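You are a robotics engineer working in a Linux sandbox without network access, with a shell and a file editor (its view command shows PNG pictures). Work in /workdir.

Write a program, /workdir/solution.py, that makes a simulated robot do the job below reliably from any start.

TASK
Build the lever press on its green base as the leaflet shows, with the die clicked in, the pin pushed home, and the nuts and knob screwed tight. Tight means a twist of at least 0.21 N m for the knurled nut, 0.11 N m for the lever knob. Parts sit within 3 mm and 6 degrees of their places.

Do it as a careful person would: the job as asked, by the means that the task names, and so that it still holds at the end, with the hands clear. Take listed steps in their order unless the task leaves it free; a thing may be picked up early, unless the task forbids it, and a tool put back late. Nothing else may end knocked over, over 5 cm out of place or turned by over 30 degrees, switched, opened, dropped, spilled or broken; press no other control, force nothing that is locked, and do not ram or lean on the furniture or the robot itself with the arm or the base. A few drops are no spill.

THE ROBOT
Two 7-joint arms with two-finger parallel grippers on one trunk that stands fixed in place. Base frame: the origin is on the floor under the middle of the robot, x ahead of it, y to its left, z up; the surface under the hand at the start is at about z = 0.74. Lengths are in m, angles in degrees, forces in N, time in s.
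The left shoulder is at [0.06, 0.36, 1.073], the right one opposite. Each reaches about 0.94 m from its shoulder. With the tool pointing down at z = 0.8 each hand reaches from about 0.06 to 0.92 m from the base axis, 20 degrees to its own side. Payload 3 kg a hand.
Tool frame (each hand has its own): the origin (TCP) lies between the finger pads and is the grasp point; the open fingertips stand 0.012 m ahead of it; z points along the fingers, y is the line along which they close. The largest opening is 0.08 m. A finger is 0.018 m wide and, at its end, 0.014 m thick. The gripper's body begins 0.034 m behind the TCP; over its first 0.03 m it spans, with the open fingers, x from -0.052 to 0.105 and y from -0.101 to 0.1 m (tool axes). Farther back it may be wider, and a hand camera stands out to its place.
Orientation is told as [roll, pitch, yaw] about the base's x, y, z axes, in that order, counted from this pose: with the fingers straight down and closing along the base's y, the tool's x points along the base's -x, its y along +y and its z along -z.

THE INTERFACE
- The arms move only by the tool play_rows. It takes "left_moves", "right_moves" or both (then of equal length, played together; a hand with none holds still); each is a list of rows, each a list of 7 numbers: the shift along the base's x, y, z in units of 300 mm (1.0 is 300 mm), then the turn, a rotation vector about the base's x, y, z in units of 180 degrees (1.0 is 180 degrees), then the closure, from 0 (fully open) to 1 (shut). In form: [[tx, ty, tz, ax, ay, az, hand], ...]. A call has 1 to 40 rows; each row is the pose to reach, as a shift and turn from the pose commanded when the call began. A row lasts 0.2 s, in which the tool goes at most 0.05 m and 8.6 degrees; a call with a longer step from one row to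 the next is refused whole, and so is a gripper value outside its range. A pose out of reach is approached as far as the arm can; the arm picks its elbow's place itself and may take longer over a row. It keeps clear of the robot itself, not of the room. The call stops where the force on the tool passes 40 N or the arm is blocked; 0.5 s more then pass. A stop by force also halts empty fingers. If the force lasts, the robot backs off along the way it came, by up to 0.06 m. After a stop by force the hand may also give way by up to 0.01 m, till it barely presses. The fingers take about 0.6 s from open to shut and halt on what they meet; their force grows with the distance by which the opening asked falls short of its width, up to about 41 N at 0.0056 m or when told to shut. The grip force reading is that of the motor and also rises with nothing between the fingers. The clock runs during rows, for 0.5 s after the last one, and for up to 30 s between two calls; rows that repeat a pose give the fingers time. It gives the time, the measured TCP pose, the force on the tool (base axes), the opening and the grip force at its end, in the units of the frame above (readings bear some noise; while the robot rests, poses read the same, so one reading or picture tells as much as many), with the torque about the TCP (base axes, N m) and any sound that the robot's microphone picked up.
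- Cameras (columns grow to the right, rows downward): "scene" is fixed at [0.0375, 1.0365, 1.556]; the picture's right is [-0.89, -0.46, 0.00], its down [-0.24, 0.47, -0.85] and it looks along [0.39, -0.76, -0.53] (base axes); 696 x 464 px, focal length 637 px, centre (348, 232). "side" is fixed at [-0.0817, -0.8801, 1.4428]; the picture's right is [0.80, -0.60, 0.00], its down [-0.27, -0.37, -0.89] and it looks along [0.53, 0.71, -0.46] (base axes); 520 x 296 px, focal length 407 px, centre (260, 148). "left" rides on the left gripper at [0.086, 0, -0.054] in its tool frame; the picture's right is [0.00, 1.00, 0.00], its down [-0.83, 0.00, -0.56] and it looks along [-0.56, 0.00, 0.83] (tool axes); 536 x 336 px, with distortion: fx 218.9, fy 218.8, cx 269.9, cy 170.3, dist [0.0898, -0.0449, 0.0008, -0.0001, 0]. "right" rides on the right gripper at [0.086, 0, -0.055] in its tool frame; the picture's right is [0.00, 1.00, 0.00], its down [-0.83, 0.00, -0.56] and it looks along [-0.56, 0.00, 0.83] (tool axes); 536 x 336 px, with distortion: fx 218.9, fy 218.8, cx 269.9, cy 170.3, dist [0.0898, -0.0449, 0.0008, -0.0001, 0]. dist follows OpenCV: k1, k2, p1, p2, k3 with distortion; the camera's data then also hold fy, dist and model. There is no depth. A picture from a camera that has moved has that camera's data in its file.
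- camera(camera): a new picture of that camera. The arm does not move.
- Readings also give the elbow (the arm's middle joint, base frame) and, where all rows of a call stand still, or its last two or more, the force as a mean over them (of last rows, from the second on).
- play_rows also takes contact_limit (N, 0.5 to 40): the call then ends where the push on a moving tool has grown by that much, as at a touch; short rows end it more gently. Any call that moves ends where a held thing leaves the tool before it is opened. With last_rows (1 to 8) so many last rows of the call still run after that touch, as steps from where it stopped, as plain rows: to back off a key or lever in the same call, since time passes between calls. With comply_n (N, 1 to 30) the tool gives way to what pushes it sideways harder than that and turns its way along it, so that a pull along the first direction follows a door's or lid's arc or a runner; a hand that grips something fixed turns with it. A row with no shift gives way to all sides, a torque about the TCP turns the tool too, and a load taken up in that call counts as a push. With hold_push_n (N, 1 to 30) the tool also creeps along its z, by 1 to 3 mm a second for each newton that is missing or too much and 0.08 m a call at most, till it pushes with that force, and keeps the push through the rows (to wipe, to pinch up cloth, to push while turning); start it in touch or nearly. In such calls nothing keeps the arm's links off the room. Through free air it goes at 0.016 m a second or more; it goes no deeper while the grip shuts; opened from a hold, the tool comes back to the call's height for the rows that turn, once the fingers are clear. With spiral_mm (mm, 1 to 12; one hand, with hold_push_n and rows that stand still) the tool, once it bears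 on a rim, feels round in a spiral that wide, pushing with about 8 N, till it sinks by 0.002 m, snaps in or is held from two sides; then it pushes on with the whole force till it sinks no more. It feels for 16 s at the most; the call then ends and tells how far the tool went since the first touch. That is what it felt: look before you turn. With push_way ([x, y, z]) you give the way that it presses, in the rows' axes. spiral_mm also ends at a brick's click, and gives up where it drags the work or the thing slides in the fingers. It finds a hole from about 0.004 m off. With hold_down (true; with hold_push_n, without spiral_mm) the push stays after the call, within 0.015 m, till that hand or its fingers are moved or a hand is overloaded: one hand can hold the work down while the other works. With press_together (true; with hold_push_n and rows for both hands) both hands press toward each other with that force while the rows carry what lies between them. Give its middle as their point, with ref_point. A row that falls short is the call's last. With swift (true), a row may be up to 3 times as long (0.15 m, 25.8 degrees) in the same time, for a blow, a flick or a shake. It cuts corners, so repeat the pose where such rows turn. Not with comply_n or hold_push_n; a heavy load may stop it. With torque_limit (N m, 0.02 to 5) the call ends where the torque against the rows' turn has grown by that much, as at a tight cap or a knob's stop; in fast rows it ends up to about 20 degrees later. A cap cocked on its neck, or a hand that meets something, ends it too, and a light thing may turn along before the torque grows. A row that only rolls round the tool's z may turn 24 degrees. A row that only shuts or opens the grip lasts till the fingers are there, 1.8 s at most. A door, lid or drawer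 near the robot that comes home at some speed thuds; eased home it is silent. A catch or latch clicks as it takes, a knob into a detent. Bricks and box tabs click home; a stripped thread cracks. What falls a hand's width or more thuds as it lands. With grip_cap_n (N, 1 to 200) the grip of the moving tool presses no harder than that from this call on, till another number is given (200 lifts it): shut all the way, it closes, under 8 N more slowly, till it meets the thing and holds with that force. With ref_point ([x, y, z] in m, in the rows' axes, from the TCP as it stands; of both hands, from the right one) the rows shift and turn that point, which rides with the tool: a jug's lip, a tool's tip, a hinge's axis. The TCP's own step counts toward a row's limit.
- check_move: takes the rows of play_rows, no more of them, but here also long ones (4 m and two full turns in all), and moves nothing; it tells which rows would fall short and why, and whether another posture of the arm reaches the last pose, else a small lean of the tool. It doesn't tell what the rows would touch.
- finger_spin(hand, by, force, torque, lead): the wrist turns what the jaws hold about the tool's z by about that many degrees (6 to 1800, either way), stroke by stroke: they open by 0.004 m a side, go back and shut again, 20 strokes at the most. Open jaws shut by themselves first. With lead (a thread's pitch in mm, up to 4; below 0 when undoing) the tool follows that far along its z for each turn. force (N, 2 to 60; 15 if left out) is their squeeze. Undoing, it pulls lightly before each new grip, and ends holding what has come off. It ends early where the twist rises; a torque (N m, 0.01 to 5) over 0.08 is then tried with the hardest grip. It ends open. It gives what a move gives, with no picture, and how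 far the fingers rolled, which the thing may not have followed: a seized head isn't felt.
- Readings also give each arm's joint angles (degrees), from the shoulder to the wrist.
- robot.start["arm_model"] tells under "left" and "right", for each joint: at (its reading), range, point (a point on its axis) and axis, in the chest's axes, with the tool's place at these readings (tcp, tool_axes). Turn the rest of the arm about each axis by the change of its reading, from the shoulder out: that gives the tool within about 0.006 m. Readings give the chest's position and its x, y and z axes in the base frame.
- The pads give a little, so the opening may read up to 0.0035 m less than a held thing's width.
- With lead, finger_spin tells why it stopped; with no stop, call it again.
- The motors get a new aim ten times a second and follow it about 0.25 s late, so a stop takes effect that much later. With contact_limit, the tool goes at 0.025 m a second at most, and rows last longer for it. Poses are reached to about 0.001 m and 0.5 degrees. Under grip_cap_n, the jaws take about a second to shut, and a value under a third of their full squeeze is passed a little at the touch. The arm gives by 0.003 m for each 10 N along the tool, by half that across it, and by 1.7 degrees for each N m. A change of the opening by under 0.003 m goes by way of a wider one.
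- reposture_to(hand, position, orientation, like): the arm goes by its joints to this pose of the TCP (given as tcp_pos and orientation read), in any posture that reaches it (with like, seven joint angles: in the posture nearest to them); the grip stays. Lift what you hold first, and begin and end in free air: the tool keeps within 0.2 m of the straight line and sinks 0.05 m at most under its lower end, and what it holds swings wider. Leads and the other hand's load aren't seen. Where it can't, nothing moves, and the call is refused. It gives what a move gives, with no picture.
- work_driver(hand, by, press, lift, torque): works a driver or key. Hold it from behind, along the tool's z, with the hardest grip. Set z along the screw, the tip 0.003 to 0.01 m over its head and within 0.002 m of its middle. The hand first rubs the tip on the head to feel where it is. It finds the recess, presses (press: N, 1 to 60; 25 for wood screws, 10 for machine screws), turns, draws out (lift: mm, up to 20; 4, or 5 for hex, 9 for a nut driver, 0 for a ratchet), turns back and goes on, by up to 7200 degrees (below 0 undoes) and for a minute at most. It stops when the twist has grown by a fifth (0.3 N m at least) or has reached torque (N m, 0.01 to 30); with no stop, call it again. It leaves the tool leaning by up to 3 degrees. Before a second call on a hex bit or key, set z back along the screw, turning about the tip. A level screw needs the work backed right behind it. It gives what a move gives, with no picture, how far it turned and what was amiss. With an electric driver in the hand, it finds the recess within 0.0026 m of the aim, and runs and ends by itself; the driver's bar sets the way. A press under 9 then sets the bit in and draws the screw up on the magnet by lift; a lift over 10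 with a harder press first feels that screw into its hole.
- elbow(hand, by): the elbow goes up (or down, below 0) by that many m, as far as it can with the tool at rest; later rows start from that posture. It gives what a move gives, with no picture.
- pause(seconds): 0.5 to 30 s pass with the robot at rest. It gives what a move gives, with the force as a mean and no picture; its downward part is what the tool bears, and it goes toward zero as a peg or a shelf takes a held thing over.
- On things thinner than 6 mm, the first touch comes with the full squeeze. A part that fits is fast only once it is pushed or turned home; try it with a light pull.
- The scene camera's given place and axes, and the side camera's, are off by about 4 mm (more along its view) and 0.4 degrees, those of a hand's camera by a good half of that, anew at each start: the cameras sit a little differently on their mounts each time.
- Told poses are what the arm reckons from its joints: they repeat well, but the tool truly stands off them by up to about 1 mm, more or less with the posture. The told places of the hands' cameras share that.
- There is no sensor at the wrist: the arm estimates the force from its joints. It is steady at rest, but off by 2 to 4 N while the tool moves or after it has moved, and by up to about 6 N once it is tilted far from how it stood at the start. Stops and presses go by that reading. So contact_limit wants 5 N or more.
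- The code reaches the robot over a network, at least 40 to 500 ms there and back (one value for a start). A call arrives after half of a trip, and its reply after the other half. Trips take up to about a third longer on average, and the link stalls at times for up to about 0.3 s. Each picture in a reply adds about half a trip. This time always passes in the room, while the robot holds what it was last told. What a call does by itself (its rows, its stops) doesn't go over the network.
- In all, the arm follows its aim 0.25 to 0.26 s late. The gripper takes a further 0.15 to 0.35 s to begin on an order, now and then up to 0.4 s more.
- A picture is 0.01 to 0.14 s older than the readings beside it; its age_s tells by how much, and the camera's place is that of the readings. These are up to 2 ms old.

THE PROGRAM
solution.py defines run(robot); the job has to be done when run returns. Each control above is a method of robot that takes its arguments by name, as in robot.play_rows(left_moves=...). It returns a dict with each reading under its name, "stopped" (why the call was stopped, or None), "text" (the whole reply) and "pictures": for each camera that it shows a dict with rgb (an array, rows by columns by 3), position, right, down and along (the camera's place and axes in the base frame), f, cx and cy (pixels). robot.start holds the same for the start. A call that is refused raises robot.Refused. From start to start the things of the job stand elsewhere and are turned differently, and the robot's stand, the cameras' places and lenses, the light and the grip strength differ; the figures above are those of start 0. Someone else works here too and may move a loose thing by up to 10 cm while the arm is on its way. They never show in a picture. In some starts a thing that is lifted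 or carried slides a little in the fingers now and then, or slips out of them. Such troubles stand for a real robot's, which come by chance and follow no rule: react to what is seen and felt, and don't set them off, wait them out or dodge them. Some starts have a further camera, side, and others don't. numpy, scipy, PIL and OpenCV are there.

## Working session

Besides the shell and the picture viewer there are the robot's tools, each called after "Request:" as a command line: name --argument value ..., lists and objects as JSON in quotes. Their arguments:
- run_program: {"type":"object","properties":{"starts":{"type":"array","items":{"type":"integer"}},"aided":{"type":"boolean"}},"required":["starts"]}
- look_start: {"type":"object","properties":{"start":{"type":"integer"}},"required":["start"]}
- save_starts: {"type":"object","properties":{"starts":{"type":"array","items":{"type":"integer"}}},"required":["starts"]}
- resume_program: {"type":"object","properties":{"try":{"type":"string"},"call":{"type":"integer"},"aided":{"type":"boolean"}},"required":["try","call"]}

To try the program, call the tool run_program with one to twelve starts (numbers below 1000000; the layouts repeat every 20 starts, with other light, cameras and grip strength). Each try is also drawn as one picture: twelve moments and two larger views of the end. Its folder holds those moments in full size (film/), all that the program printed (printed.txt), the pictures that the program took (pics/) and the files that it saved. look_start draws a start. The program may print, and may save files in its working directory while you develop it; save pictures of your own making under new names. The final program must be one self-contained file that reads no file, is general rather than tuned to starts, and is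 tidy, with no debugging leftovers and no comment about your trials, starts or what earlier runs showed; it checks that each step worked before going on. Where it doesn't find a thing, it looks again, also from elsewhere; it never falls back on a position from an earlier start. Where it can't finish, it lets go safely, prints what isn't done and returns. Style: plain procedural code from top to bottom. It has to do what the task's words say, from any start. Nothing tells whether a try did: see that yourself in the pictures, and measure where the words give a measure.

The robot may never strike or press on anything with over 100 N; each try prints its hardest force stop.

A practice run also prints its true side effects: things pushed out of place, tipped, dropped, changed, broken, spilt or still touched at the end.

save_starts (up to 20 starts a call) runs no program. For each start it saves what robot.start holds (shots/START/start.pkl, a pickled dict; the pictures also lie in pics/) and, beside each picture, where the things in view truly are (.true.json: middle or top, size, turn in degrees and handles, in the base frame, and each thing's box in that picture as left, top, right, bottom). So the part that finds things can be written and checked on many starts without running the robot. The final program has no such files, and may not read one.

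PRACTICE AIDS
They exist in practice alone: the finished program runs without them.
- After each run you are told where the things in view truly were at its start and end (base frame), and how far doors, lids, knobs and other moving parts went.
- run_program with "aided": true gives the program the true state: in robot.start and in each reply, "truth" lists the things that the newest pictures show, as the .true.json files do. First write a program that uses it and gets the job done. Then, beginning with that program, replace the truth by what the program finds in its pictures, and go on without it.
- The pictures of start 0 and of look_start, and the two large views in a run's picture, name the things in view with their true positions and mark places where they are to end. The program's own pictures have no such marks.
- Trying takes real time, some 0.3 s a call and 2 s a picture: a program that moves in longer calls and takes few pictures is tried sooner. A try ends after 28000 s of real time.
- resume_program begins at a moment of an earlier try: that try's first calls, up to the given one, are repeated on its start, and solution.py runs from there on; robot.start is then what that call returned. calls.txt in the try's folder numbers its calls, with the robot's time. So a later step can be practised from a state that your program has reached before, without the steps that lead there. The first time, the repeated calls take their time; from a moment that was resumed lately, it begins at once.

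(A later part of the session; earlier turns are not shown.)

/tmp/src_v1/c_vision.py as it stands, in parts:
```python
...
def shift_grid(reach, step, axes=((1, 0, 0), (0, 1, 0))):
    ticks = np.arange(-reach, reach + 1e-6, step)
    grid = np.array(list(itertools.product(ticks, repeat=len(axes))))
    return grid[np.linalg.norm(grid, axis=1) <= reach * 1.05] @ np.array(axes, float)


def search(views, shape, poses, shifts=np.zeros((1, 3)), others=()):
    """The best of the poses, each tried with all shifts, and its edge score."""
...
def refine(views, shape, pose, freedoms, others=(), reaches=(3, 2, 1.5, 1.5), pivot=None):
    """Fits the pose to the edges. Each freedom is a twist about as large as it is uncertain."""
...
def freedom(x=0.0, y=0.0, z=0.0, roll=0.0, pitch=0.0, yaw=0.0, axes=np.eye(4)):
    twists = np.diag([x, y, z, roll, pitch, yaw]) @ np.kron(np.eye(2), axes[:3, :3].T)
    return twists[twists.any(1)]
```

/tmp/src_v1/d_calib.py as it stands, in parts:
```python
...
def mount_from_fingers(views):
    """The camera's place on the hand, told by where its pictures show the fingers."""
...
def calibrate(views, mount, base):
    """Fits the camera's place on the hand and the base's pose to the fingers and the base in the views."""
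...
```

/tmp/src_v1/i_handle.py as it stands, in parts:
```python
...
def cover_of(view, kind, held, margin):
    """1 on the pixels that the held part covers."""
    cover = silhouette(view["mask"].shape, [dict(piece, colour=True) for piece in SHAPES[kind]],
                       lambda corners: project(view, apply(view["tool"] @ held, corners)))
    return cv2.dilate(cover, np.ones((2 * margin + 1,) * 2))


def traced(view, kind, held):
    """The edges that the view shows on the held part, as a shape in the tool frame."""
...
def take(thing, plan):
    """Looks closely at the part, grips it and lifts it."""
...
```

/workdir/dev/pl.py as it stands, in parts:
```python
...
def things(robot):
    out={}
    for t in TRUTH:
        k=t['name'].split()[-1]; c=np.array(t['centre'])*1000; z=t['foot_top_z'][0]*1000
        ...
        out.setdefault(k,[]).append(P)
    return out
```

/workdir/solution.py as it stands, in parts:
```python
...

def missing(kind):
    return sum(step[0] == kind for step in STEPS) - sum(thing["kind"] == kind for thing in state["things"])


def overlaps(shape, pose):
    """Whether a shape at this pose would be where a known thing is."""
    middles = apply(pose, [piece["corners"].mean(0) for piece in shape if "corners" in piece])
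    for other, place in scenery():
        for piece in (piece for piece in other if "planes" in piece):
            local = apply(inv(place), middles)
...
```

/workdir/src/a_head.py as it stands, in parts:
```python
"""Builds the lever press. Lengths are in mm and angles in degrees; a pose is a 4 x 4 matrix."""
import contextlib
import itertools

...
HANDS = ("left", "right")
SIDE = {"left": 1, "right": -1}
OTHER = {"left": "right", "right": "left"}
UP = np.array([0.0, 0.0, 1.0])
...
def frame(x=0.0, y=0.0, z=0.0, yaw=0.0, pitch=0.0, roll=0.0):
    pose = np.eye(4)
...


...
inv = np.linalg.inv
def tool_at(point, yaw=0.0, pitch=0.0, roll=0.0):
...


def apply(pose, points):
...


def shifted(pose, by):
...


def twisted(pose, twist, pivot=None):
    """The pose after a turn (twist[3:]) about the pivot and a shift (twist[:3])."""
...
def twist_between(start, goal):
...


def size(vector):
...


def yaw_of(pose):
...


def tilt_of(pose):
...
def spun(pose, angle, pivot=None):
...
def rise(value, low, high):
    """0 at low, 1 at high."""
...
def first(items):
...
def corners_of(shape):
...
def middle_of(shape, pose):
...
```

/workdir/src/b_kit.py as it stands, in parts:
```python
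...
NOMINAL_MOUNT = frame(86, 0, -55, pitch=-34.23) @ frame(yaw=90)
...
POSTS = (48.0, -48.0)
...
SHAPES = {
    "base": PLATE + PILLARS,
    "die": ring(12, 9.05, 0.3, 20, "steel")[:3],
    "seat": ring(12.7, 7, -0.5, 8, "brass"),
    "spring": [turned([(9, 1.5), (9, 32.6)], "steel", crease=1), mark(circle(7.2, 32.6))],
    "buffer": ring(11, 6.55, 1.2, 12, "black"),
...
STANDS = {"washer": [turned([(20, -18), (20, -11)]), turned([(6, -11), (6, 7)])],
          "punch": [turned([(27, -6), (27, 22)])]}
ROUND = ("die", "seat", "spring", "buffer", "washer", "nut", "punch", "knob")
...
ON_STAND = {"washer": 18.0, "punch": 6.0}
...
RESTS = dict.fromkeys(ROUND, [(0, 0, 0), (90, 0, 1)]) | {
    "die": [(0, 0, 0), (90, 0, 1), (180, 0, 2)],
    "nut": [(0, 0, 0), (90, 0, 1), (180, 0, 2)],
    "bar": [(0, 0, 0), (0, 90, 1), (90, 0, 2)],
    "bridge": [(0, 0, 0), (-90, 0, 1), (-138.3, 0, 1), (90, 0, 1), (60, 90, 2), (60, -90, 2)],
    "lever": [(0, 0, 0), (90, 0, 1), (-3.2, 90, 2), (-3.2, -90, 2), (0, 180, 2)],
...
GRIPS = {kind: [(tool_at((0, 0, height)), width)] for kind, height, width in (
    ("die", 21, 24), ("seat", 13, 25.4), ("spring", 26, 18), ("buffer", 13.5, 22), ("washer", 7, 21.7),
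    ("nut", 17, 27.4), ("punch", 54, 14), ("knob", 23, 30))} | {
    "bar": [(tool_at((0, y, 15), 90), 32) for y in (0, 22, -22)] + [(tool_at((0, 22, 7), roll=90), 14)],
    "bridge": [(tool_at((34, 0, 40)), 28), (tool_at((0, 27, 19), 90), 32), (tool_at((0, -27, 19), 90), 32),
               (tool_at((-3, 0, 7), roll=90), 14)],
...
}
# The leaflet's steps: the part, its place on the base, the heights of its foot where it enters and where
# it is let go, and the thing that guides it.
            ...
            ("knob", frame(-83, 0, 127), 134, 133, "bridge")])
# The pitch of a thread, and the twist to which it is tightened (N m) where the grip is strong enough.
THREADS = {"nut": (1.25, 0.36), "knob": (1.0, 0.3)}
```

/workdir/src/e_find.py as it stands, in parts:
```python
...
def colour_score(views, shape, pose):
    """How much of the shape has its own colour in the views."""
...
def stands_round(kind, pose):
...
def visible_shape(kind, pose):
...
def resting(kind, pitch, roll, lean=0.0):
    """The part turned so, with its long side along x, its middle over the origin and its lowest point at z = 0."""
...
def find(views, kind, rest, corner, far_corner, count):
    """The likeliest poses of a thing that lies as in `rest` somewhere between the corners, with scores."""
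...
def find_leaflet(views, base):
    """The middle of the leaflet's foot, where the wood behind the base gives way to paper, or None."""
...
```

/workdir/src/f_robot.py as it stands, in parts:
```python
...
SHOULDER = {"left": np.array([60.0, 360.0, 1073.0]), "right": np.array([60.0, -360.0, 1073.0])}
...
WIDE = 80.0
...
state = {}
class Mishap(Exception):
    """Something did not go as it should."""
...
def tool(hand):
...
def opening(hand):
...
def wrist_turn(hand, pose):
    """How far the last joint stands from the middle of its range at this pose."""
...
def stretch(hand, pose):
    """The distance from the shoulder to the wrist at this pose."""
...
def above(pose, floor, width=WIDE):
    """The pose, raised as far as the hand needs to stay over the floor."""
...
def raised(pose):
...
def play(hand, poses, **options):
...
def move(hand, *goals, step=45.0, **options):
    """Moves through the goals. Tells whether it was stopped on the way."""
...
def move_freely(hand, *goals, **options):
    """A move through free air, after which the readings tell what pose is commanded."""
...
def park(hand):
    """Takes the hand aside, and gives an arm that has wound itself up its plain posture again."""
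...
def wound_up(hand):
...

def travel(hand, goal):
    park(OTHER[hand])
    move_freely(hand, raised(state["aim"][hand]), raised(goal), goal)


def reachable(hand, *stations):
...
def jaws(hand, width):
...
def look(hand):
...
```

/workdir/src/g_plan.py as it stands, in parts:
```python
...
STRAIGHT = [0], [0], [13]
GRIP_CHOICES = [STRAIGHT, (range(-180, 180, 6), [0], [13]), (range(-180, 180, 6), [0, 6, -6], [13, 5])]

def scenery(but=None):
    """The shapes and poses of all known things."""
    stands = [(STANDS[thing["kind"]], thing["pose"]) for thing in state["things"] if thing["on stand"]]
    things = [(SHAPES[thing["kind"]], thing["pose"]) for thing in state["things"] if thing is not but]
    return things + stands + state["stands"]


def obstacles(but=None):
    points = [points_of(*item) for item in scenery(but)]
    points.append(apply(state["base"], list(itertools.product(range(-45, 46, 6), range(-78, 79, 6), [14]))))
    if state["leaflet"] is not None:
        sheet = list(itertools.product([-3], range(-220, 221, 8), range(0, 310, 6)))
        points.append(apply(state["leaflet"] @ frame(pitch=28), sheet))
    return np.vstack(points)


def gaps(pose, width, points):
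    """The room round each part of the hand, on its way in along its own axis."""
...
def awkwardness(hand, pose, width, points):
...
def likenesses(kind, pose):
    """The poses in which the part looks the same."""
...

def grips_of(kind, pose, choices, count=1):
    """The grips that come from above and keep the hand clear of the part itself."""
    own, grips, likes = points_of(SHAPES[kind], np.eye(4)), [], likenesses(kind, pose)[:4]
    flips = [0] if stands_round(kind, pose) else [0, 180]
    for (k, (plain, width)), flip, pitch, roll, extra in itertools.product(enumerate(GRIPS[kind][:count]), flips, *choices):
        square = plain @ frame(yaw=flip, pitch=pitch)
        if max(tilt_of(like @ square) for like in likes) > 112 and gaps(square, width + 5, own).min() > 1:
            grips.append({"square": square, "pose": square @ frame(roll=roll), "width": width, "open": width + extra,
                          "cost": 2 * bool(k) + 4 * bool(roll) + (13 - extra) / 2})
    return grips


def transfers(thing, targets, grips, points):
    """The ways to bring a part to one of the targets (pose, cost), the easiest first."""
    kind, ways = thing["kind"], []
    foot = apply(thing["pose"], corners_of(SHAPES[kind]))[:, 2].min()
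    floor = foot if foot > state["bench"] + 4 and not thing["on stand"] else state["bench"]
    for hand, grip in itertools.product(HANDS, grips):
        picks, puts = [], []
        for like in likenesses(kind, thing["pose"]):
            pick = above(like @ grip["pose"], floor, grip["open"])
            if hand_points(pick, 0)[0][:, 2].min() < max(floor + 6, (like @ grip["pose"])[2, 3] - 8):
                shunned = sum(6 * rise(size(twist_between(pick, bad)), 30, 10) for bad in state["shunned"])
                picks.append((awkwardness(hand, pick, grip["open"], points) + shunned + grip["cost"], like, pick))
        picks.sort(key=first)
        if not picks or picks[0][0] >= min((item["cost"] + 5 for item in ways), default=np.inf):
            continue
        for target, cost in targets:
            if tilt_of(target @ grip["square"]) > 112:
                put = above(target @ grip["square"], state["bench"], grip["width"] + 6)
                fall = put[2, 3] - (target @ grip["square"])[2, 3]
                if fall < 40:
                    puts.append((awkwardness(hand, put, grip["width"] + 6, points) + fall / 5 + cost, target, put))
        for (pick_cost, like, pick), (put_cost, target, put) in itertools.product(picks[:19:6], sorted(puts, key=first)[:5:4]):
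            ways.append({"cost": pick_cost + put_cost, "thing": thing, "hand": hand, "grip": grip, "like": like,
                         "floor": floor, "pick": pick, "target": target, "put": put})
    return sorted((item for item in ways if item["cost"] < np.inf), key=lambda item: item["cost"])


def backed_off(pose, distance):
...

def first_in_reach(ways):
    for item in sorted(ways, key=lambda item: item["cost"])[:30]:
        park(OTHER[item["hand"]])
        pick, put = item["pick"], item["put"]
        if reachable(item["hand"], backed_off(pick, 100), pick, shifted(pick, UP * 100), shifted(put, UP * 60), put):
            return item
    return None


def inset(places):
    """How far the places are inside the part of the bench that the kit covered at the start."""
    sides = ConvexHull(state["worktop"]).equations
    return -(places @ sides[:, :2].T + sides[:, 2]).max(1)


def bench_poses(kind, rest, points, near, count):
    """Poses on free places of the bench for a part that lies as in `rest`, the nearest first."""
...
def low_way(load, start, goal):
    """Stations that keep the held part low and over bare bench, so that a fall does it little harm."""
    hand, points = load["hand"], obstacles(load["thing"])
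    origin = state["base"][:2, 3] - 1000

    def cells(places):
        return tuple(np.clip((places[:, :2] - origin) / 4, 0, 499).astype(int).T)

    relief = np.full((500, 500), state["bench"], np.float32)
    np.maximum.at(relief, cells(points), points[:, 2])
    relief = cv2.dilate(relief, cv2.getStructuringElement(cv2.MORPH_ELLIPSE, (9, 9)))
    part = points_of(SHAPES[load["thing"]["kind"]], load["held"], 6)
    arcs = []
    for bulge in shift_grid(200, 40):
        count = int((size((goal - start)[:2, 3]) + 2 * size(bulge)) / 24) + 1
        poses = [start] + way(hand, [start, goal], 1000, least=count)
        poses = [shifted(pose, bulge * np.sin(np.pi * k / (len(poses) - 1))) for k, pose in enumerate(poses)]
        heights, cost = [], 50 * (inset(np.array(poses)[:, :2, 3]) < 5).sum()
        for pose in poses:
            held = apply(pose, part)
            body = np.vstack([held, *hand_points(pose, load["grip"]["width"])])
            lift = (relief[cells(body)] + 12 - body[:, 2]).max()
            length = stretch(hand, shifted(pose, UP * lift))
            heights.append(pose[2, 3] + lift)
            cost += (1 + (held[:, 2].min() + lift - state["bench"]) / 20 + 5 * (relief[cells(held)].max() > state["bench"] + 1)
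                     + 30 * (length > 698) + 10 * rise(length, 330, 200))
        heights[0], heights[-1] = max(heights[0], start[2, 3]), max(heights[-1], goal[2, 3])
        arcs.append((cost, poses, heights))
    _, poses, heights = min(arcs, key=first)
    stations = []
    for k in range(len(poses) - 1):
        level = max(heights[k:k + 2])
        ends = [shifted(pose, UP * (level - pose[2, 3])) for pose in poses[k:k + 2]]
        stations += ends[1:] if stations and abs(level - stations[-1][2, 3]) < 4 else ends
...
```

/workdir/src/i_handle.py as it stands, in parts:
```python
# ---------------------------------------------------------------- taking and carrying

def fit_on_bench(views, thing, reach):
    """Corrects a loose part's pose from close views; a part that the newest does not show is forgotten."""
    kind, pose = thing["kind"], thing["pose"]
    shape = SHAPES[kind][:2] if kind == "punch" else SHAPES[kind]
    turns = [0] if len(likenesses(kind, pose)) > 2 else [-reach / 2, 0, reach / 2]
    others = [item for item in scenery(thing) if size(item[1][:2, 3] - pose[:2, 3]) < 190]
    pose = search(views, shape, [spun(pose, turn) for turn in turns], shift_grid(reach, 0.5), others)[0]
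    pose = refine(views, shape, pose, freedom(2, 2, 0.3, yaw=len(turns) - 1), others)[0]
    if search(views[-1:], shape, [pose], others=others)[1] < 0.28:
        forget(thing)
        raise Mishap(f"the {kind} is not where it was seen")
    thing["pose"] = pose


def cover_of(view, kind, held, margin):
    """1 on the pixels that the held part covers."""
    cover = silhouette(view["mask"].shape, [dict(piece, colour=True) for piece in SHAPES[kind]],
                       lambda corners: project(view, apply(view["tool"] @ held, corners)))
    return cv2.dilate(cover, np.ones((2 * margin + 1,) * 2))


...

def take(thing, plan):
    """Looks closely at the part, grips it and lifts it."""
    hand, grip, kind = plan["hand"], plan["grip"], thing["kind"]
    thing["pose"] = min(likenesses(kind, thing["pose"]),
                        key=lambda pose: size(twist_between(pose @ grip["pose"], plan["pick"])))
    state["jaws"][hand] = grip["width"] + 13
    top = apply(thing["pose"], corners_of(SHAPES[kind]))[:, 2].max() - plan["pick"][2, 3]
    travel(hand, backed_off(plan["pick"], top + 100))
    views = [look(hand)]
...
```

```bash
cd /workdir && python - <<'EOF'
import re
p='src/b_kit.py'; s=open(p).read()
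a=s.index("# The leaflet's steps"); b=s.index("# The pitch of a thread")
s=s[:a]+'''# The leaflet's steps: the part, its place on the base, how far short of that it enters and is let go,
# and the thing that guides it.
Step = collections.namedtuple("Step", "kind place entry release guide", defaults=["base"])
STEPS = ([Step("die", frame(0, 0, 8), 6, 0)]
         + [Step("seat", frame(0, y, 14), 94, 52) for y in POSTS]
         + [Step("spring", frame(0, y, 22), 86, 31) for y in POSTS]
         + [Step("bar", frame(0, 0, 56), 52, 2)]
         + [Step("buffer", frame(0, y, 70), 38, 1.5) for y in POSTS]
         + [Step("punch", frame(0, 0, 46), 24, 1, "bar"), Step("bridge", frame(0, 0, 83), 31, 0.5)]
         + [Step("washer", frame(0, y, 97), 11, 7) for y in POSTS]
         + [Step("nut", frame(0, y, 102), 7, 7) for y in POSTS]
         + [Step("lever", frame(-11, 0, 114.3), 18.7, 0.7, "bridge"),
            Step("pin", frame(34, -24, 121.3, pitch=12) @ frame(z=-7), 33, 0, "bridge"),
            Step("knob", frame(-83, 0, 127), 7, 6, "bridge")])
FASTENED = ("die", "nut", "pin", "knob")
'''+s[b:]
open(p,'w').write(s)
p='src/a_head.py'; s=open(p).read()
s=s.replace("import contextlib\n","import collections\nimport contextlib\n")
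open(p,'w').write(s)

p='src/f_robot.py'; s=open(p).read()
s=s.replace('''def travel(hand, goal):
    park(OTHER[hand])
''','''def make_ready(hand):
    park(OTHER[hand])
    if wound_up(hand):
        park(hand)


def travel(hand, goal):
    park(OTHER[hand])
''')
open(p,'w').write(s)

p='src/g_plan.py'; s=open(p).read()
a=s.index("def scenery"); b=s.index("def obstacles")
s=s[:a]+'''def scenery(but=None):
    """The shapes and poses of all known things."""
    return [(SHAPES[thing["kind"]], thing["pose"]) for thing in state["things"] if thing is not but] + state["stands"]


def neighbours(pose, but=None):
    return [(shape, place) for shape, place in scenery(but) if size((place - pose)[:2, 3]) < 190]


def on_stand(kind, pose):
    return kind in ON_STAND and tilt_of(pose) < 5 and abs(pose[2, 3] - state["bench"] - ON_STAND[kind]) < 2


'''+s[b:]
s=s.replace('''not thing["on stand"] else''','''not on_stand(kind, thing["pose"]) else''')
s=s.replace('''def grips_of(''','''def rank_of(kind, pose):
    return min((rank for pitch, roll, rank in RESTS[kind] for like in likenesses(kind, pose)[:4]
                if like[2, :3] @ frame(pitch=pitch, roll=roll)[2, :3] > 0.99), default=3)


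def grips_of(''')
a=s.index("def first_in_reach"); b=s.index("def inset")
s=s[:a]+'''def first_in_reach(ways, limit):
    """Takes the ways that cost less than the limit off the list, till one is within the arm's reach."""
    ways.sort(key=lambda item: item["cost"])
    for _ in range(25):
        if not ways or ways[0]["cost"] > limit:
            break
        item = ways.pop(0)
        hand, pick, put = item["hand"], item["pick"], item["put"]
        make_ready(hand)
        if reachable(hand, backed_off(pick, 100), pick, shifted(pick, UP * 60), shifted(put, UP * 60), put):
            return item
    return None


'''+s[b:]
s=s.replace('''    relief = np.full((500, 500), state["bench"], np.float32)
''','''    floor = state["bench"] + 50 * any(missing(kind) for kind in GRIPS)
    relief = np.full((500, 500), floor, np.float32)
''')
s=s.replace('''            cost += (1 + (held[:, 2].min() + lift - state["bench"]) / 20 + 5 * (relief[cells(held)].max() > state["bench"] + 1)
''','''            cost += (1 + (held[:, 2].min() + lift - floor) / 20 + 5 * (relief[cells(held)].max() > floor + 1)
''')
s=s.replace('''def scenery(''','''def missing(kind):
    return sum(step.kind == kind for step in STEPS) - sum(thing["kind"] == kind for thing in state["things"])


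def loose(kind):
    return [thing for thing in state["things"] if thing["kind"] == kind and not thing["fitted"]]


def scenery(''',1)
open(p,'w').write(s)
EOF
cat > src/h_survey.py <<'EOF'
# ---------------------------------------------------------------- looking round

def note(kind, pose, fitted=False):
    state["things"].append({"kind": kind, "pose": pose, "fitted": fitted})
    if on_stand(kind, pose):
        state["stands"].append((STANDS[kind], pose))
    return state["things"][-1]


def forget(thing):
    state["things"] = [other for other in state["things"] if other is not thing]
    state["last seen"][thing["kind"]] = thing["pose"][:3, 3]


def facing(point, distance, yaw=0.0, pitch=0.0):
    """The tool pose from which the camera sees the point in the clear part of its picture."""
    return tool_at(point, yaw, pitch) @ frame(0.45 * distance - 86, 0, 55 - 0.893 * distance)


def overhead(x, y, yaw=0.0):
    """The tool pose from which the camera looks down on a place of the bench."""
    return tool_at((x, y, state["bench"] + 260), yaw, 20) @ frame(-86, 0, 55)


def nearer_hand(point):
    return min(HANDS, key=lambda hand: size(point - SHOULDER[hand]))


def look_from(hand, poses):
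    """Views from the poses, each brought within the arm's reach."""
    views, points = [], obstacles() if state["things"] else np.zeros((0, 3))
    for pose in poses:
        for _ in range(4):
            outward = (pose[:3, 3] - SHOULDER[hand]) * [1, 1, 0]
            length = stretch(hand, pose)
            pose = shifted(pose, outward / size(outward) * (np.clip(length, 240, 690) - length))
        while gaps(pose, WIDE, points).min() < 15 and pose[2, 3] < state["bench"] + 330:
            pose = shifted(pose, UP * 15)
        make_ready(hand)
        if reachable(hand, pose):
            state["jaws"][hand] = WIDE
            travel(hand, pose)
            views.append(look(hand))
    return views


def remounted(hand, views, mount):
    state["mount"][hand] = mount
    return [dict(view, pose=view["tool"] @ mount) for view in views]


def find_base():
    """The base's rough pose, seen from high up."""
    bench, views = state["bench"], []
    for x, y in ((550, 150), (430, 60), (650, 250), (450, 400)):
        for hand in HANDS:
            seen = look_from(hand, [tool_at((x, y * SIDE[hand], bench + 310), 0, 15)])
            views += remounted(hand, seen, mount_from_fingers(seen)) if seen else []
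        found = find(views, "base", frame(z=bench), (200, -550), (950, 550), 3)
        score, base = max(found, key=first, default=(0, None))
        if score > 0.5:
            return base
    raise Mishap("the green base was not found")


def sweep(hand, base, rows=(-205, -110, -15), columns=(100, 300), yaw=0.0):
    """Views from above of the bench on this hand's side of the base."""
    spots = [(x, y * SIDE[hand]) for k, y in enumerate(columns) for x in rows[::(-1) ** k]]
    return look_from(hand, [overhead(*(base[:2, 3] + spot), -yaw * SIDE[hand]) for spot in spots])


def overlaps(kind, pose):
    """Whether the part at this pose would be where a known thing is."""
    middles = apply(pose, [piece["corners"].mean(0) for piece in SHAPES[kind] if "corners" in piece])
    for other, place in neighbours(pose):
        if other is STANDS.get(kind) and on_stand(kind, pose):
            continue
        local, apart = apply(inv(place), middles), (place - pose)[:3, 3]
        depth = min((local @ piece["planes"][:, :3].T + piece["planes"][:, 3]).max(1).min()
                    for piece in other if "planes" in piece)
        if depth < 1 or (other is not SHAPES["base"] and size(apart[:2]) < 15 and abs(apart[2]) < 25):
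            return True
    return False


def find_on_bench(views, kind, rest, count):
    middle = state["base"][:2, 3]
    return find(views, kind, rest, middle - (300, 440), middle + (260, 420), count)


def spot_parts(views):
    """Notes the parts that stand ready on the bench, the clearest first."""
    found = [(score, kind, pose) for kind in GRIPS for score, pose in find_on_bench(
        views, kind, frame(z=state["bench"] + ON_STAND.get(kind, 0)), 14 if kind in ROUND else 4)]
    for score, kind, pose in sorted(found, key=first, reverse=True):
        if score > 0.42 and missing(kind) and not overlaps(kind, pose):
            note(kind, pose)


def ways_to_lie(kind):
    """The part at rest on the bench, on the base and on its stand."""
    rests = [shifted(resting(kind, pitch, roll), UP * (state["bench"] + level))
             for pitch, roll, _ in RESTS[kind] for level in (0, 14)]
    return rests + [frame(z=state["bench"] + ON_STAND[kind])] if kind in ON_STAND else rests


def how_it_lies(views, kind, point):
    """The likeliest pose of a part that lies near the point, flat or leaning on something, after its score."""
    shape = SHAPES[kind]
    span = np.ptp(corners_of(shape), axis=0).max() / 2 + 30
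    leaning = [shifted(resting(kind, pitch, roll, lean), UP * state["bench"])
               for pitch, roll, _ in RESTS[kind][:2] for lean in (-36, -22, -10, 10, 22, 36)]
    results = [(0.0, None)]
    for rests, twists, doubt in ((ways_to_lie(kind), freedom(1, 1, 0.3, yaw=1), 0), (leaning, freedom(*[3] * 6), 0.1)):
        found = [item for rest in rests for item in find(views, kind, rest, point[:2] - span, point[:2] + span, 2)]
        for _, pose in sorted(found, key=first, reverse=True)[:6]:
            seen = visible_shape(kind, pose)
            pose, score = refine(views, seen, pose, twists, neighbours(pose), (5, 4, 3, 2, 1.5), middle_of(shape, pose))
            if not overlaps(kind, pose):
                results.append((score * rise(colour_score(views, seen, pose), -0.3, 0.4) - doubt, pose))
    return max(results, key=first)


def ever_wider_views(kind):
    """Batches of views: round the place where the part was last seen, round the press, and over the bench."""
    base, near = state["base"], state["last seen"].get(kind)
    if near is not None:
        yield look_from(nearer_hand(near), [overhead(near[0] + x, near[1] + y)
                                            for x, y in ((-90, -60), (-90, 60), (20, 60), (20, -60))])
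    for hand in HANDS:
        yield sweep(hand, base)
    for hand in HANDS:
        yield look_from(hand, [facing(apply(base, (0, 0, 20)), 250, yaw, -15) for yaw in (-70, 0, 70)])
    for hand in HANDS:
        yield sweep(hand, base, (-240, -150, -60, 30), (30, 190, 350), 25)


def look_for(kind):
    """Looks for parts of this kind that are missing, in whatever way they may lie."""
    batches, examined = ever_wider_views(kind), []
    while missing(kind) and (views := next(batches, None)) is not None:
        found = [(score / (1 + 1.5 * overlaps(kind, pose)), middle_of(SHAPES[kind], pose))
                 for rest in ways_to_lie(kind) for score, pose in find_on_bench(views, kind, rest, 10 if kind in ROUND else 3)]
        suspects = []
        for score, point in sorted(found, key=first, reverse=True):
            if score > 0.12 and all(size((point - other)[:2]) > 22 for other in examined + suspects):
                suspects.append(point)
        for point in suspects[:3]:
            if missing(kind):
                hand = nearer_hand(point)
                close = look_from(hand, [facing(point, 190, yaw - 20 * SIDE[hand], pitch)
                                         for yaw, pitch in ((-70, -5), (0, 22), (0, -15), (70, -5))])
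                score, pose = how_it_lies(close, kind, point)
                examined.append(point)
                if score > 0.42:
                    note(kind, pose)


def get_to_know_bench():
    """Finds the base, calibrates both cameras on it, and finds the leaflet and the parts."""
    state.update(things=[], stands=[])
    base, views, places = find_base(), [], []
    for hand in ("right", "left"):
        seen = look_from(hand, [facing(apply(base, (0, 0, 20)), 230, yaw, pitch)
                                for yaw, pitch in ((0, 22), (0, 0), (0, -25), (-65, 0), (65, 0))])
        if len(seen) < 3:
            raise Mishap(f"the {hand} hand cannot look at the base")
        seen = remounted(hand, seen, mount_from_fingers(seen))
        base = search(seen, SHAPES["base"], [base, base @ frame(yaw=180)], shift_grid(12, 1.5))[0]
        base = refine(seen, SHAPES["base"], base, freedom(3, 3, 3, yaw=2))[0]
        mount, base = calibrate(seen, state["mount"][hand], base)
        places.append(base)
        views += remounted(hand, seen, mount) + sweep(hand, base)
    base = twisted(places[0], twist_between(*places) / 2)
    state.update(base=base, bench=base[2, 3], leaflet=find_leaflet(views, base))
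    note("base", base, fitted=True)
    spot_parts(views)
    state["worktop"] = np.vstack([apply(pose, corners_of(shape))[:, :2] for shape, pose in scenery()])
    for kind in GRIPS:
        look_for(kind)


EOF
python - <<'EOF'
p='/workdir/src/i_handle.py'; s=open(p).read()
keep=s[s.index("def cover_of"):s.index("def take(")]
new='''# ---------------------------------------------------------------- taking and carrying

def look_closely(views, thing, reach):
    """Corrects a loose part's pose from close views; a part that the newest does not show is forgotten."""
    kind, pose = thing["kind"], thing["pose"]
    shape, others = visible_shape(kind, pose), neighbours(pose, thing)
    turns = [0] if stands_round(kind, pose) else [-reach / 2, 0, reach / 2]
    pose = search(views, shape, [spun(pose, turn) for turn in turns], shift_grid(reach, 0.5), others)[0]
    pose = refine(views, shape, pose, freedom(2, 2, 0.3, yaw=len(turns) - 1), others)[0]
    if search(views[-1:], shape, [pose], others=others)[1] < 0.28:
        forget(thing)
        raise Mishap(f"the {kind} is not where it was seen")
    thing["pose"] = pose


'''+keep+'''def shut_on(hand, kind, width):
    jaws(hand, 0)
    if not -4 < opening(hand) - width < 2:
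        raise Mishap(f"the grip on the {kind} has the wrong width")


def grasp(hand, thing, grip, floor):
    """Looks closely at the part, grips it and notes how it sits in the fingers."""
    kind, pick = thing["kind"], above(thing["pose"] @ grip["pose"], floor, grip["open"])
    top = max(-5.0, -apply(inv(pick) @ thing["pose"], corners_of(SHAPES[kind]))[:, 2].min())
    state["shunned"].append(pick)
    state["jaws"][hand] = grip["open"]
    travel(hand, backed_off(pick, top + 100))
    views = [look(hand)]
    look_closely(views, thing, 7)
    move_freely(hand, backed_off(above(thing["pose"] @ grip["pose"], floor, grip["open"]), top + 28), step=15)
    views.append(look(hand))
    look_closely(views, thing, 2)
    pick = above(thing["pose"] @ grip["pose"], floor, grip["open"])
    move(hand, pick, contact_limit=8)
    if size(twist_between(pick, tool(hand))[:3]) > 2.5:
        raise Mishap(f"the hand met something on its way to the {kind}")
    shut_on(hand, kind, grip["width"])
    views.append(look(hand))
    pose = refine(views, visible_shape(kind, thing["pose"]), thing["pose"], freedom(1, 1, 0.4), reaches=(2, 1.5))[0]
    offset = twist_between(np.eye(4), inv(tool(hand)) @ pose @ grip["square"])
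    held = frame(offset[0], 0, offset[2], pitch=offset[4]) @ inv(grip["square"])
    state["load"] = {"hand": hand, "thing": thing, "grip": grip, "held": held, "slid": np.zeros(6),
                     "edges": traced(views[-1], kind, held)}
    state["shunned"].pop()


def has_slid(view):
    """Compares the held part with how it sat before, and notes how it sits now."""
    load, pose = state["load"], view["tool"]
    edges, twists = load["edges"], freedom(1, 0.5, 1, pitch=2, yaw=1, axes=pose)
    whole = dict(view, mask=np.ones_like(view["mask"]), slopes=view["slopes"] * view["mask"][..., None])
    far = search([whole], edges, [pose @ frame(pitch=pitch) for pitch in range(-42, 43, 3)],
                 shift_grid(12, 0.75, pose[:3, [0, 2]].T))[0]
    near, far = (search([whole], edges, [refine([view], edges, guess, twists)[0]]) for guess in (pose, far))
    slide = twist_between(np.eye(4), inv(pose) @ first(far if far[1] > near[1] + 0.07 else near))
    if size(slide[:3]) < 0.9 and abs(slide[4]) < 1.6:
        return False
    load["slid"] += slide
    load["held"] = frame(slide[0], 0, slide[2], pitch=slide[4]) @ load["held"]
    load["edges"] = traced(view, load["thing"]["kind"], load["held"])
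    return True


def unload():
    """Notes that the part is no longer held, and that its pose is not known."""
    load, state["load"] = state["load"], None
    load["thing"]["pose"] = tool(load["hand"]) @ load["held"]
    forget(load["thing"])


def let_go():
    hand, width = state["load"]["hand"], state["load"]["grip"]["width"]
    unload()
    jaws(hand, width + 6)
    move_freely(hand, backed_off(state["aim"][hand], 45), step=15)


def lift():
    hand, kind = state["load"]["hand"], state["load"]["thing"]["kind"]
    if move(hand, shifted(state["aim"][hand], UP * (32 if kind == "punch" else 16)), contact_limit=15):
        let_go()
        raise Mishap(f"the {kind} is caught")
    has_slid(look(hand))


def carry(goal):
    hand = state["load"]["hand"]
    move_freely(hand, *low_way(state["load"], state["aim"][hand], goal), goal, step=28)


def holding_at(target):
    """The tool pose that brings the held part to the target, or as near as the hand can be there."""
    load = state["load"]
    width, points = load["grip"]["width"] + 6, obstacles(load["thing"])
    pose = above(target @ inv(load["held"]), state["bench"], width)
    if abs(load["slid"][4]) > 5 and awkwardness(load["hand"], pose, width, points) == np.inf:
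        return above(target @ load["grip"]["pose"], state["bench"], width)
    return pose


def put_down(target):
    """Sets the held part down on the bench."""
    load = state["load"]
    hand = load["hand"]
    lift()
    carry(shifted(holding_at(target), UP * (14 + abs(load["slid"][4]))))
    has_slid(look(hand))
    move(hand, shifted(holding_at(target), -UP), step=1.2, contact_limit=6)
    miss = twist_between(target, tool(hand) @ load["held"])
    let_go()
    if size(miss[:3]) < 4 and size(miss[3:]) < 4:
        note(load["thing"]["kind"], target)


def recover():
    """After a mishap: puts back what is still held, and gets the hands clear."""
    load = state["load"]
    if load and opening(load["hand"]) < load["grip"]["width"] - 6:
        unload()
    elif load:
        put_down(load["thing"]["pose"])
    for hand in HANDS:
        if state["jaws"][hand] == 0:
            jaws(hand, opening(hand) + 7)
        if tool(hand)[2, 3] < state["bench"] + 190:
            move(hand, backed_off(state["aim"][hand], 40), contact_limit=20)
            move(hand, raised(state["aim"][hand]), step=20)


'''
open(p,'w').write(new)
EOF
cat > src/j_fit.py <<'EOF'
# ---------------------------------------------------------------- fitting the parts

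def inward(step):
    return state["base"][:3, 1] if step.kind == "pin" else -UP


def short_of_place(step, gap, like=None):
    """The pose of the part on its way in, that far short of its place, and else like the given one."""
    place = state["base"] @ step.place
    like = place if like is None else like
    return shifted(like, inward(step) * ((place - like)[:3, 3] @ inward(step) - gap))


def press_parts(but=None):
    return [(SHAPES[thing["kind"]], thing["pose"]) for thing in state["things"] if thing["fitted"] and thing is not but]


def stopovers(thing, targets, points):
    """Poses on the bench from which the part is easier to fit, each with the cost of what is then left to do."""
    kind, stops = thing["kind"], []
    for pitch, roll, rank in RESTS[kind]:
        if rank > rank_of(kind, thing["pose"]) or (kind, rank) == ("punch", 0):
            continue
        for pose in bench_poses(kind, resting(kind, pitch, roll), points, apply(state["base"], (-120, 0, 0)), 8):
            onward = [{"cost": 25 * rank}] if rank else transfers(
                {"kind": kind, "pose": pose}, targets[::3 if kind in ROUND else 1], grips_of(kind, pose, STRAIGHT), points)
            if onward:
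                stops += [(like, onward[0]["cost"] + 2) for like in likenesses(kind, pose)[::1 + 4 * stands_round(kind, pose)]]
    return stops


def choose_transfer(step):
    """The part for this step and how to move it: to the press, or else to where that is easier."""
    kind, ways, stops = step.kind, [], {}
    targets = [(like, 0.0) for like in likenesses(kind, short_of_place(step, step.release))]
    for choices, final in itertools.product(GRIP_CHOICES, (True, False)):
        if final and kind in THREADS and choices is not STRAIGHT:
            continue
        for k, thing in enumerate(loose(kind)):
            points = obstacles(thing)
            if not final and k not in stops:
                stops[k] = stopovers(thing, targets, points)
            grips = grips_of(kind, thing["pose"], choices, 1 if final else 4)
            ways += [dict(item, final=final) for item in transfers(thing, targets if final else stops[k], grips, points)]
        plan = first_in_reach(ways, 14)
        if plan:
            return plan
    plan = first_in_reach(ways, np.inf)
    if not plan:
        forget(loose(kind)[0])
        raise Mishap(f"no hand can get at the {kind}")
    return plan


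def line_up(step, target):
    """Brings the held part before its opening. Gives the target as this hand's camera sees it."""
    load = state["load"]
    hand, outward = load["hand"], -inward(step) * (step.entry + 4 - step.release)
    guide = next(thing for thing in state["things"] if thing["kind"] == step.guide)
    lift()
    check_hold()
    carry(shifted(target @ inv(load["held"]), outward + UP * 8))
    view = look(hand)
    has_slid(view)
    check_hold()
    view["mask"] *= 1 - cover_of(view, step.kind, load["held"], 3)
    seen, score = refine([view], SHAPES[step.guide], guide["pose"], freedom(1, 1, 0.3, yaw=0.2), press_parts(guide))
    corrected = seen @ inv(guide["pose"]) @ target
    if score > 0.35 and size(twist_between(target, corrected)) < 4:
        target = corrected
    move_freely(hand, shifted(target @ inv(load["held"]), outward), step=5)
    return target


def check_hold():
    kind, slid = state["load"]["thing"]["kind"], state["load"]["slid"]
    if max(abs(slid[4]) / 5, abs(slid[0]) / 3) > (3 if kind == "punch" else 1):
        raise Mishap(f"the {kind} sits askew in the fingers")


def slide_in(step, target):
    """Moves the held part to the target, feeling for the opening where it meets a rim."""
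    load, direction = state["load"], inward(step)
    hand, slack = load["hand"], 4 if step.kind in FASTENED else 2.2
    start = state["aim"][hand]

    def left():
        return (target - tool(hand) @ load["held"])[:3, 3] @ direction

    for attempt in range(5):
        stopped = move(hand, target @ inv(load["held"]), step=1.5, contact_limit=6 + 2 * min(attempt, 2))
        if left() < slack:
            return
        if attempt and has_slid(look(hand)):
            move(hand, shifted(target @ inv(load["held"]), -direction * (left() + 2)), contact_limit=10)
        elif attempt or not stopped:
            play(hand, [state["aim"][hand]] * 2, hold_push_n=8, spiral_mm=3, push_way=list(direction))
            if left() < slack:
                return
            target = shifted(target, (tool(hand) @ load["held"] - target)[:3, 3] + direction * left())
    move(hand, start, contact_limit=20)
    raise Mishap(f"the {step.kind} did not go in")


def push_home(step):
    hand = state["load"]["hand"]
    for newtons in (12, 20, 28):
        play(hand, [state["aim"][hand]] * 8, hold_push_n=newtons, push_way=list(inward(step)))
        if step.kind == "pin" or "snap" in state["heard"] or "click" in state["heard"]:
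            return
    raise Mishap("the die did not click in")


def turn_about(hand, axis, angle, sink=0.0, step=20.0, **options):
    """Turns the tool clockwise, as seen from above, about the upright axis through a point."""
    start = shifted(state["aim"][hand], -UP * sink)
    count = int(abs(angle) / step) + 1
    return play(hand, [spun(start, -angle * k / count, axis) for k in range(count + 1)], **options)


def start_thread(entry):
    """Sets the held part on its stud and turns it until it holds against a light pull."""
    load = state["load"]
    hand, kind = load["hand"], load["thing"]["kind"]
    for aside in ((0, 0), (0, 0), (1, 0), (-1, 0), (0, 1), (0, -1)):
        start = shifted(entry, (*aside, 0))
        turn_about(hand, start[:3, 3], wrist_turn(hand, tool(hand)) - 100, step=8)
        start = spun(start, yaw_of(state["aim"][hand] @ load["held"]) - yaw_of(start))
        move_freely(hand, start @ inv(load["held"]))
        move(hand, shifted(start, -UP * 11) @ inv(load["held"]), step=0.7, contact_limit=5)
        turn_about(hand, start[:3, 3], 200, sink=0.8, step=8)
        if move(hand, shifted(state["aim"][hand], UP * (5 if kind == "nut" else 14)), step=0.7, contact_limit=7):
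            return
    raise Mishap(f"the {kind} did not take to its thread")


def screw_tight(hand, kind, place):
    """Turns the part on its stud down stroke by stroke, until its twist stops three strokes running."""
    (grip, width), (pitch, twist) = GRIPS[kind][0], THREADS[kind]
    turned_by, stops = 200.0, 0
    for _ in range(26):
        jaws(hand, width + 5.5)
        height = grip[2, 3] + 1 + max(0.0, 5.5 - (turned_by + 100) / 360) * pitch
        level = tool_at(place[:3, 3] + UP * height, yaw_of(tool(hand)))
        move_freely(hand, level)
        if stops == 3:
            move_freely(hand, backed_off(level, 45), step=15)
            return
        turn_about(hand, level[:3, 3], wrist_turn(hand, level) - 100)
        shut_on(hand, kind, width)
        if stops or turned_by > 2400:
            limit = min(twist, 0.0135 * max(state["readings"][hand + "_gripper_force"], 19))
            reply = turn_about(hand, level[:3, 3], 75, step=3, torque_limit=limit)
        else:
            reply = turn_about(hand, level[:3, 3], 200, torque_limit=twist)
        turned_by += 100 - wrist_turn(hand, tool(hand))
        stops = stops + 1 if "torque" in (reply["stopped"] or "") else 0
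    raise Mishap(f"the {kind} did not get tight")


def drive_home(step, target):
    """Fits the held part, which is on its way in, and leaves it."""
    hand = state["load"]["hand"]
    if step.kind in THREADS:
        unload()
        screw_tight(hand, step.kind, shifted(target, -UP * step.release))
        return
    slide_in(step, target)
    if step.kind in FASTENED:
        push_home(step)
    let_go()


def seen_gap(step, hand):
    """How far short of its place the part is seen on the press, or None if it is not seen there."""
    kind, place = step.kind, short_of_place(step, 0)
    shape, others, views, score = SHAPES[kind], press_parts(), [], 0
    leans = (0, 3, 6) if kind == "bridge" else (0,)
    twists = freedom(0.3, 0.3, 0.5) if kind in ROUND else freedom(0.5, 0.5, 0.5, pitch=max(leans) / 2, yaw=0.5)
    for yaw, pitch in ((0, -25), (-40 * SIDE[hand], -15), (35 * SIDE[hand], -10)):
        views += look_from(hand, [facing(middle_of(shape, place), 180, yaw, pitch + 25 * (kind == "pin"))])
        home = search(views, shape, [place @ frame(pitch=lean) for lean in leans], others=others)[0]
        home, home_score = refine(views, shape, home, twists, others)
        poses = [short_of_place(step, gap) for gap in np.arange(3.5, step.entry + 2)]
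        pose, score = refine(views, shape, search(views, shape, poses, shift_grid(1, 1), others)[0], twists, others)
        if home_score > max(0.34, score - 0.1) and size(twist_between(place, home)[:3]) < 2.5:
            return 0.0
    return (place - pose)[:3, 3] @ inward(step) if score > 0.45 else None


def fit(step):
    """Does one step of the leaflet, trying again after mishaps. Gives the last mishap if it cannot."""
    kind, plan, fastened, trouble = step.kind, None, False, None
    state.update(heard="", shunned=[])
    for _ in range(12):
        try:
            if trouble:
                recover()
            trouble = None
            gap = seen_gap(step, plan["hand"]) if plan and plan["final"] and missing(kind) else None
            if gap == 0 and (fastened or kind not in FASTENED):
                note(kind, short_of_place(step, 0), fitted=True)
                return None
            fastened = False
            if gap is None:
                plan = None
                look_for(kind)
                if not loose(kind):
                    return f"the {kind} was not found"
                plan = choose_transfer(step)
                plan["thing"]["pose"] = plan["like"]
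                grasp(plan["hand"], plan["thing"], plan["grip"], plan["floor"])
                if not plan["final"]:
                    put_down(plan["target"])
                    continue
                plan["target"] = line_up(step, plan["target"])
                if kind in THREADS:
                    start_thread(shifted(plan["target"], UP * (step.entry + 4 - step.release)))
            else:
                grip = dict(plan["grip"], pose=plan["grip"]["square"], open=plan["grip"]["width"] + 7)
                grasp(plan["hand"], note(kind, short_of_place(step, gap, plan["target"])), grip, state["bench"])
            drive_home(step, plan["target"])
            fastened = True
        except Mishap as mishap:
            trouble = str(mishap)
            print("Trying again:", trouble)
    return trouble or f"the {kind} could not be fitted"


def run(robot):
    state.update({"robot": robot, "readings": dict(robot.start), "heard": "", "bench": 740.0, "load": None,
                  "last seen": {}, "jaws": dict.fromkeys(HANDS, WIDE), "mount": dict.fromkeys(HANDS, NOMINAL_MOUNT)})
    state["aim"] = {hand: tool(hand) for hand in HANDS}
    to_do = list(STEPS)
    for _ in range(3):
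        try:
            get_to_know_bench()
            trouble = None
            break
        except Mishap as mishap:
            trouble = str(mishap)
    while to_do and not trouble:
        trouble = fit(to_do[0])
        if not trouble:
            to_do.pop(0)
    for _ in range(3 if trouble else 0):
        with contextlib.suppress(Mishap):
            recover()
    for hand in HANDS:
        with contextlib.suppress(Mishap):
            park(hand)
    if trouble:
        print(f"Stopped: {trouble}. Not fitted:", ", ".join(step.kind for step in to_do))
    else:
        print("The press is built.")
EOF
cat > dev/log.py <<'EOF'


# ======== development logging (not part of the final program)
import pickle, time, builtins, traceback, os
np.set_printoptions(precision=1,suppress=True,linewidth=200)
LOG=open('log.txt','w'); NC=[0]; TR={'r':[]}
def log(*a): builtins.print(f'#{NC[0]}',*a,file=LOG,flush=True)
def print(*a): log('PRINT',*a); builtins.print(f'#{NC[0]}',*[str(x)[:70] for x in a if x!='Trying again:'])
def rel(p): return np.r_[p[:3,3]-state['base'][:3,3],yaw_of(p),tilt_of(p)] if 'base' in state else p[:3,3]
def tr(k): return [(np.array(t['centre'])*1000-state['base'][:3,3]).round().tolist()+[t['yaw'],t['tilt']] for t in TR.get('now',[]) if t['name'].endswith(k)]
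class Spy:
    def __init__(s,r): s.r=r; s.start=r.start; s.Refused=r.Refused
    def __getattr__(s,c):
        def f(**a):
            NC[0]+=1
            try: r=getattr(s.r,c)(**a)
            except s.Refused as e: log('REFUSED',c,e); raise
            if c=='camera' and 'truth' in r: TR['now']=r['truth']
            if c=='check_move' and 'short' in r['text']: log('check',r['text'][-150:])
            if c=='reposture_to': log('REPOSTURE',a['hand'],state['readings'][a['hand']+'_joint angles'],'->',r[a['hand']+'_joint angles'],r['stopped'])
            if c=='play_rows':
                h='left' if 'left_moves' in a else 'right'; o={k:round(v,2) for k,v in a.items() if 'moves' not in k and k!='push_way'}
                x=[l[:100] for l in r['text'].split('\n') if not l.startswith(('left_','right_','chest','t:','left joints','right joints'))]
                if o or x: log('  play',h[0],len(a[h+'_moves']),o,'t',r['t'],np.array(r[h+'_tcp_pos'])*1000-(state['base'][:3,3] if 'base' in state else 0),r[h+'_orientation'],'F',r[h+'_ft_force'],'Mz',r[h+'_moment'][2],'w',round(r[h+'_grip_width']*1000,1),r[h+'_gripper_force'],*x,*([r[h+'_joint angles']] if x and not o else []))
                if any('heard' in l and 'snap' not in l for l in x): print(*[l for l in x if 'heard' in l])
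            return r
        return f
def wrap(name,after=None,before=None):
    g=globals()[name]
    def f(*a,**k):
        if before: before(*a,**k)
        t=time.process_time(); r=g(*a,**k)
        if after: after(r,time.process_time()-t,*a,**k)
        return r
    globals()[name]=f
def _view(r,t,picture,tcp,op,mount):
    d={k:v for k,v in picture.items() if k!='rgb'}; d.update(png=cv2.imencode('.png',picture['rgb'])[1],tcp_mm=tcp,opening=op,mount=mount,truth=TR.get('now'),
        load=state['load'] or {},things=state['things'],base=state.get('base'))
    pickle.dump(d,open(f'v{NC[0]:04d}.pkl','wb'))
def dump(tag,**k): pickle.dump(dict({a:b for a,b in state.items() if a not in('robot','readings')},**k),open(f's{NC[0]:04d}_{tag}.pkl','wb'))
wrap('make_view',_view)
wrap('search',lambda r,t,*a,**k: TR.update(s=TR.get('s',[])[-5:]+[round(float(r[1]),2)]))
wrap('refine',lambda r,t,*a,**k: TR.update(r=TR['r'][-7:]+[r]))
wrap('spot_parts',lambda r,t,*a,**k: log('spot',round(t),'s',[(x['kind'],*rel(x['pose']).round().astype(int).tolist()[:4]) for x in state['things'][1:]],'missing',[k for k in GRIPS if missing(k)]))
wrap('how_it_lies',lambda r,t,v,k,p: log('LIES',k,len(v),'views at',p-state['base'][:3,3],'score %.2f'%r[0],r[1] is not None and (middle_of(SHAPES[k],r[1])-state['base'][:3,3],rel(r[1])[3:],rank_of(k,r[1])),tr(k),round(t),'s'))
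wrap('get_to_know_bench',lambda r,t: log('base',state['base'][:3,3],round(yaw_of(state['base']),2),'leaflet',None if state['leaflet'] is None else rel(state['leaflet'])))
wrap('choose_transfer',lambda r,t,step: log('PLAN',step[0],r['hand'],'final' if r['final'] else 'RELAY','cost',round(r['cost'],1),'pick',rel(r['pick']),'put',rel(r['put']),'gripcost',r['grip']['cost'],round(t,1),'s',np.array(state['readings'][r['hand']+'_joint angles']).round()))
wrap('low_way',lambda r,t,l,a,b: log('  way',len(r),'z',sorted({round(p[2,3]-state['bench']) for p in r}),round(t,1),'s'))
wrap('grasp',lambda r,t,h,thing,g,f: log('  took',twist_between(np.eye(4),state['load']['held']@g['square']),'w',round(opening(h),1),'scores',[round(x[1],2) for x in TR['r'][-3:]],tr(thing['kind'])))
def _slid(r,t,v):
    L=state['load']; k=L['thing']['kind']; bel=middle_of(SHAPES[k],v['tool']@L['held'])
    T=sorted([x for x in TR.get('now',[]) if x['name'].endswith(k)],key=lambda x: size(np.array(x['centre'])*1000-bel))[:1]
    log('  SLID' if r else '  held',k,L['slid'][[0,1,2,4,5]],'near',twist_between(np.eye(4),inv(v['tool'])@TR['r'][-2][0])[[0,1,2,4]],'scores',TR['s'][-3],TR['s'][-1],'w',round(v['opening'],1),*[((np.array(x['centre'])*1000-bel)@v['tool'][:3,:3],x['tilt']) for x in T])
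wrap('has_slid',_slid)
wrap('line_up',lambda r,t,s,e: log('  lineup',twist_between(e,r),'%.2f'%TR['r'][-1][1]))
wrap('seen_gap',lambda r,t,s,h: log('  CHECK',s.kind,r,'home %.2f'%TR['r'][-2][1],twist_between(short_of_place(s,0),TR['r'][-2][0]),'raised %.2f'%TR['r'][-1][1],twist_between(short_of_place(s,0),TR['r'][-1][0])[:3],tr(s.kind)))
wrap('fit',None,lambda step: dump(step[0],step=[k for k,s in enumerate(STEPS) if s is step][0]))
wrap('choose_transfer',None,lambda step: dump('plan',step=[k for k,s in enumerate(STEPS) if s is step][0]))
_run=run
def run(robot):
    try: _run(Spy(robot))
    except Exception: log(traceback.format_exc()); builtins.print(traceback.format_exc()[-400:])
    log('END cpu',round(time.process_time()),'t',state['readings']['t'])
EOF
python dev/build.py dev/log.py; ls runs/018_start22 | grep -E "^s0"; ls runs/019_start53 | grep -E "^s0"; grep -E "SLID" runs/018_start*/log.txt | cut -c1-200
```

```text
1607 lines
s0075_die.pkl
s0098_seat.pkl
s0144_seat.pkl
s0166_spring.pkl
s0188_spring.pkl
s0212_bar.pkl
s0235_buffer.pkl
s0258_buffer.pkl
runs/018_start22/log.txt:#275   SLID buffer [-9.2 -0.3 -0.9 41.4 -0.1] score 0.39 w 20.9 true-believed(tool) [(array([4. , 0.1, 3.1]), 0)]
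runs/018_start22/log.txt:#279   SLID buffer [-2.8 -0.2  3.7 42.7  0. ] score 0.50 w 20.9 true-believed(tool) [(array([ 4. , -0.1, -3.1]), 41)]
runs/018_start27/log.txt:#249   SLID buffer [-10.3  -0.    0.3  36.3  -0. ] score 0.44 w 21.1 true-believed(tool) [(array([6.4, 0.3, 1.2]), 0)]
runs/018_start29/log.txt:#202   SLID bar [ 0.  -0.1  2.4  0.2  0. ] score 0.53 w 31.8 true-believed(tool) [(array([ 0.2, -0.1,  0.1]), 0)]
runs/018_start32/log.txt:#623   SLID knob [-0.7 -0.2  0.8 -0.2 -0.3] score 0.57 w 28.8 true-believed(tool) []
runs/018_start38/log.txt:#243   SLID bar [-0.1 -0.   2.5 -0.1 -0.1] score 0.56 w 32.0 true-believed(tool) [(array([ 0. ,  0.2, -0.2]), 1)]
```

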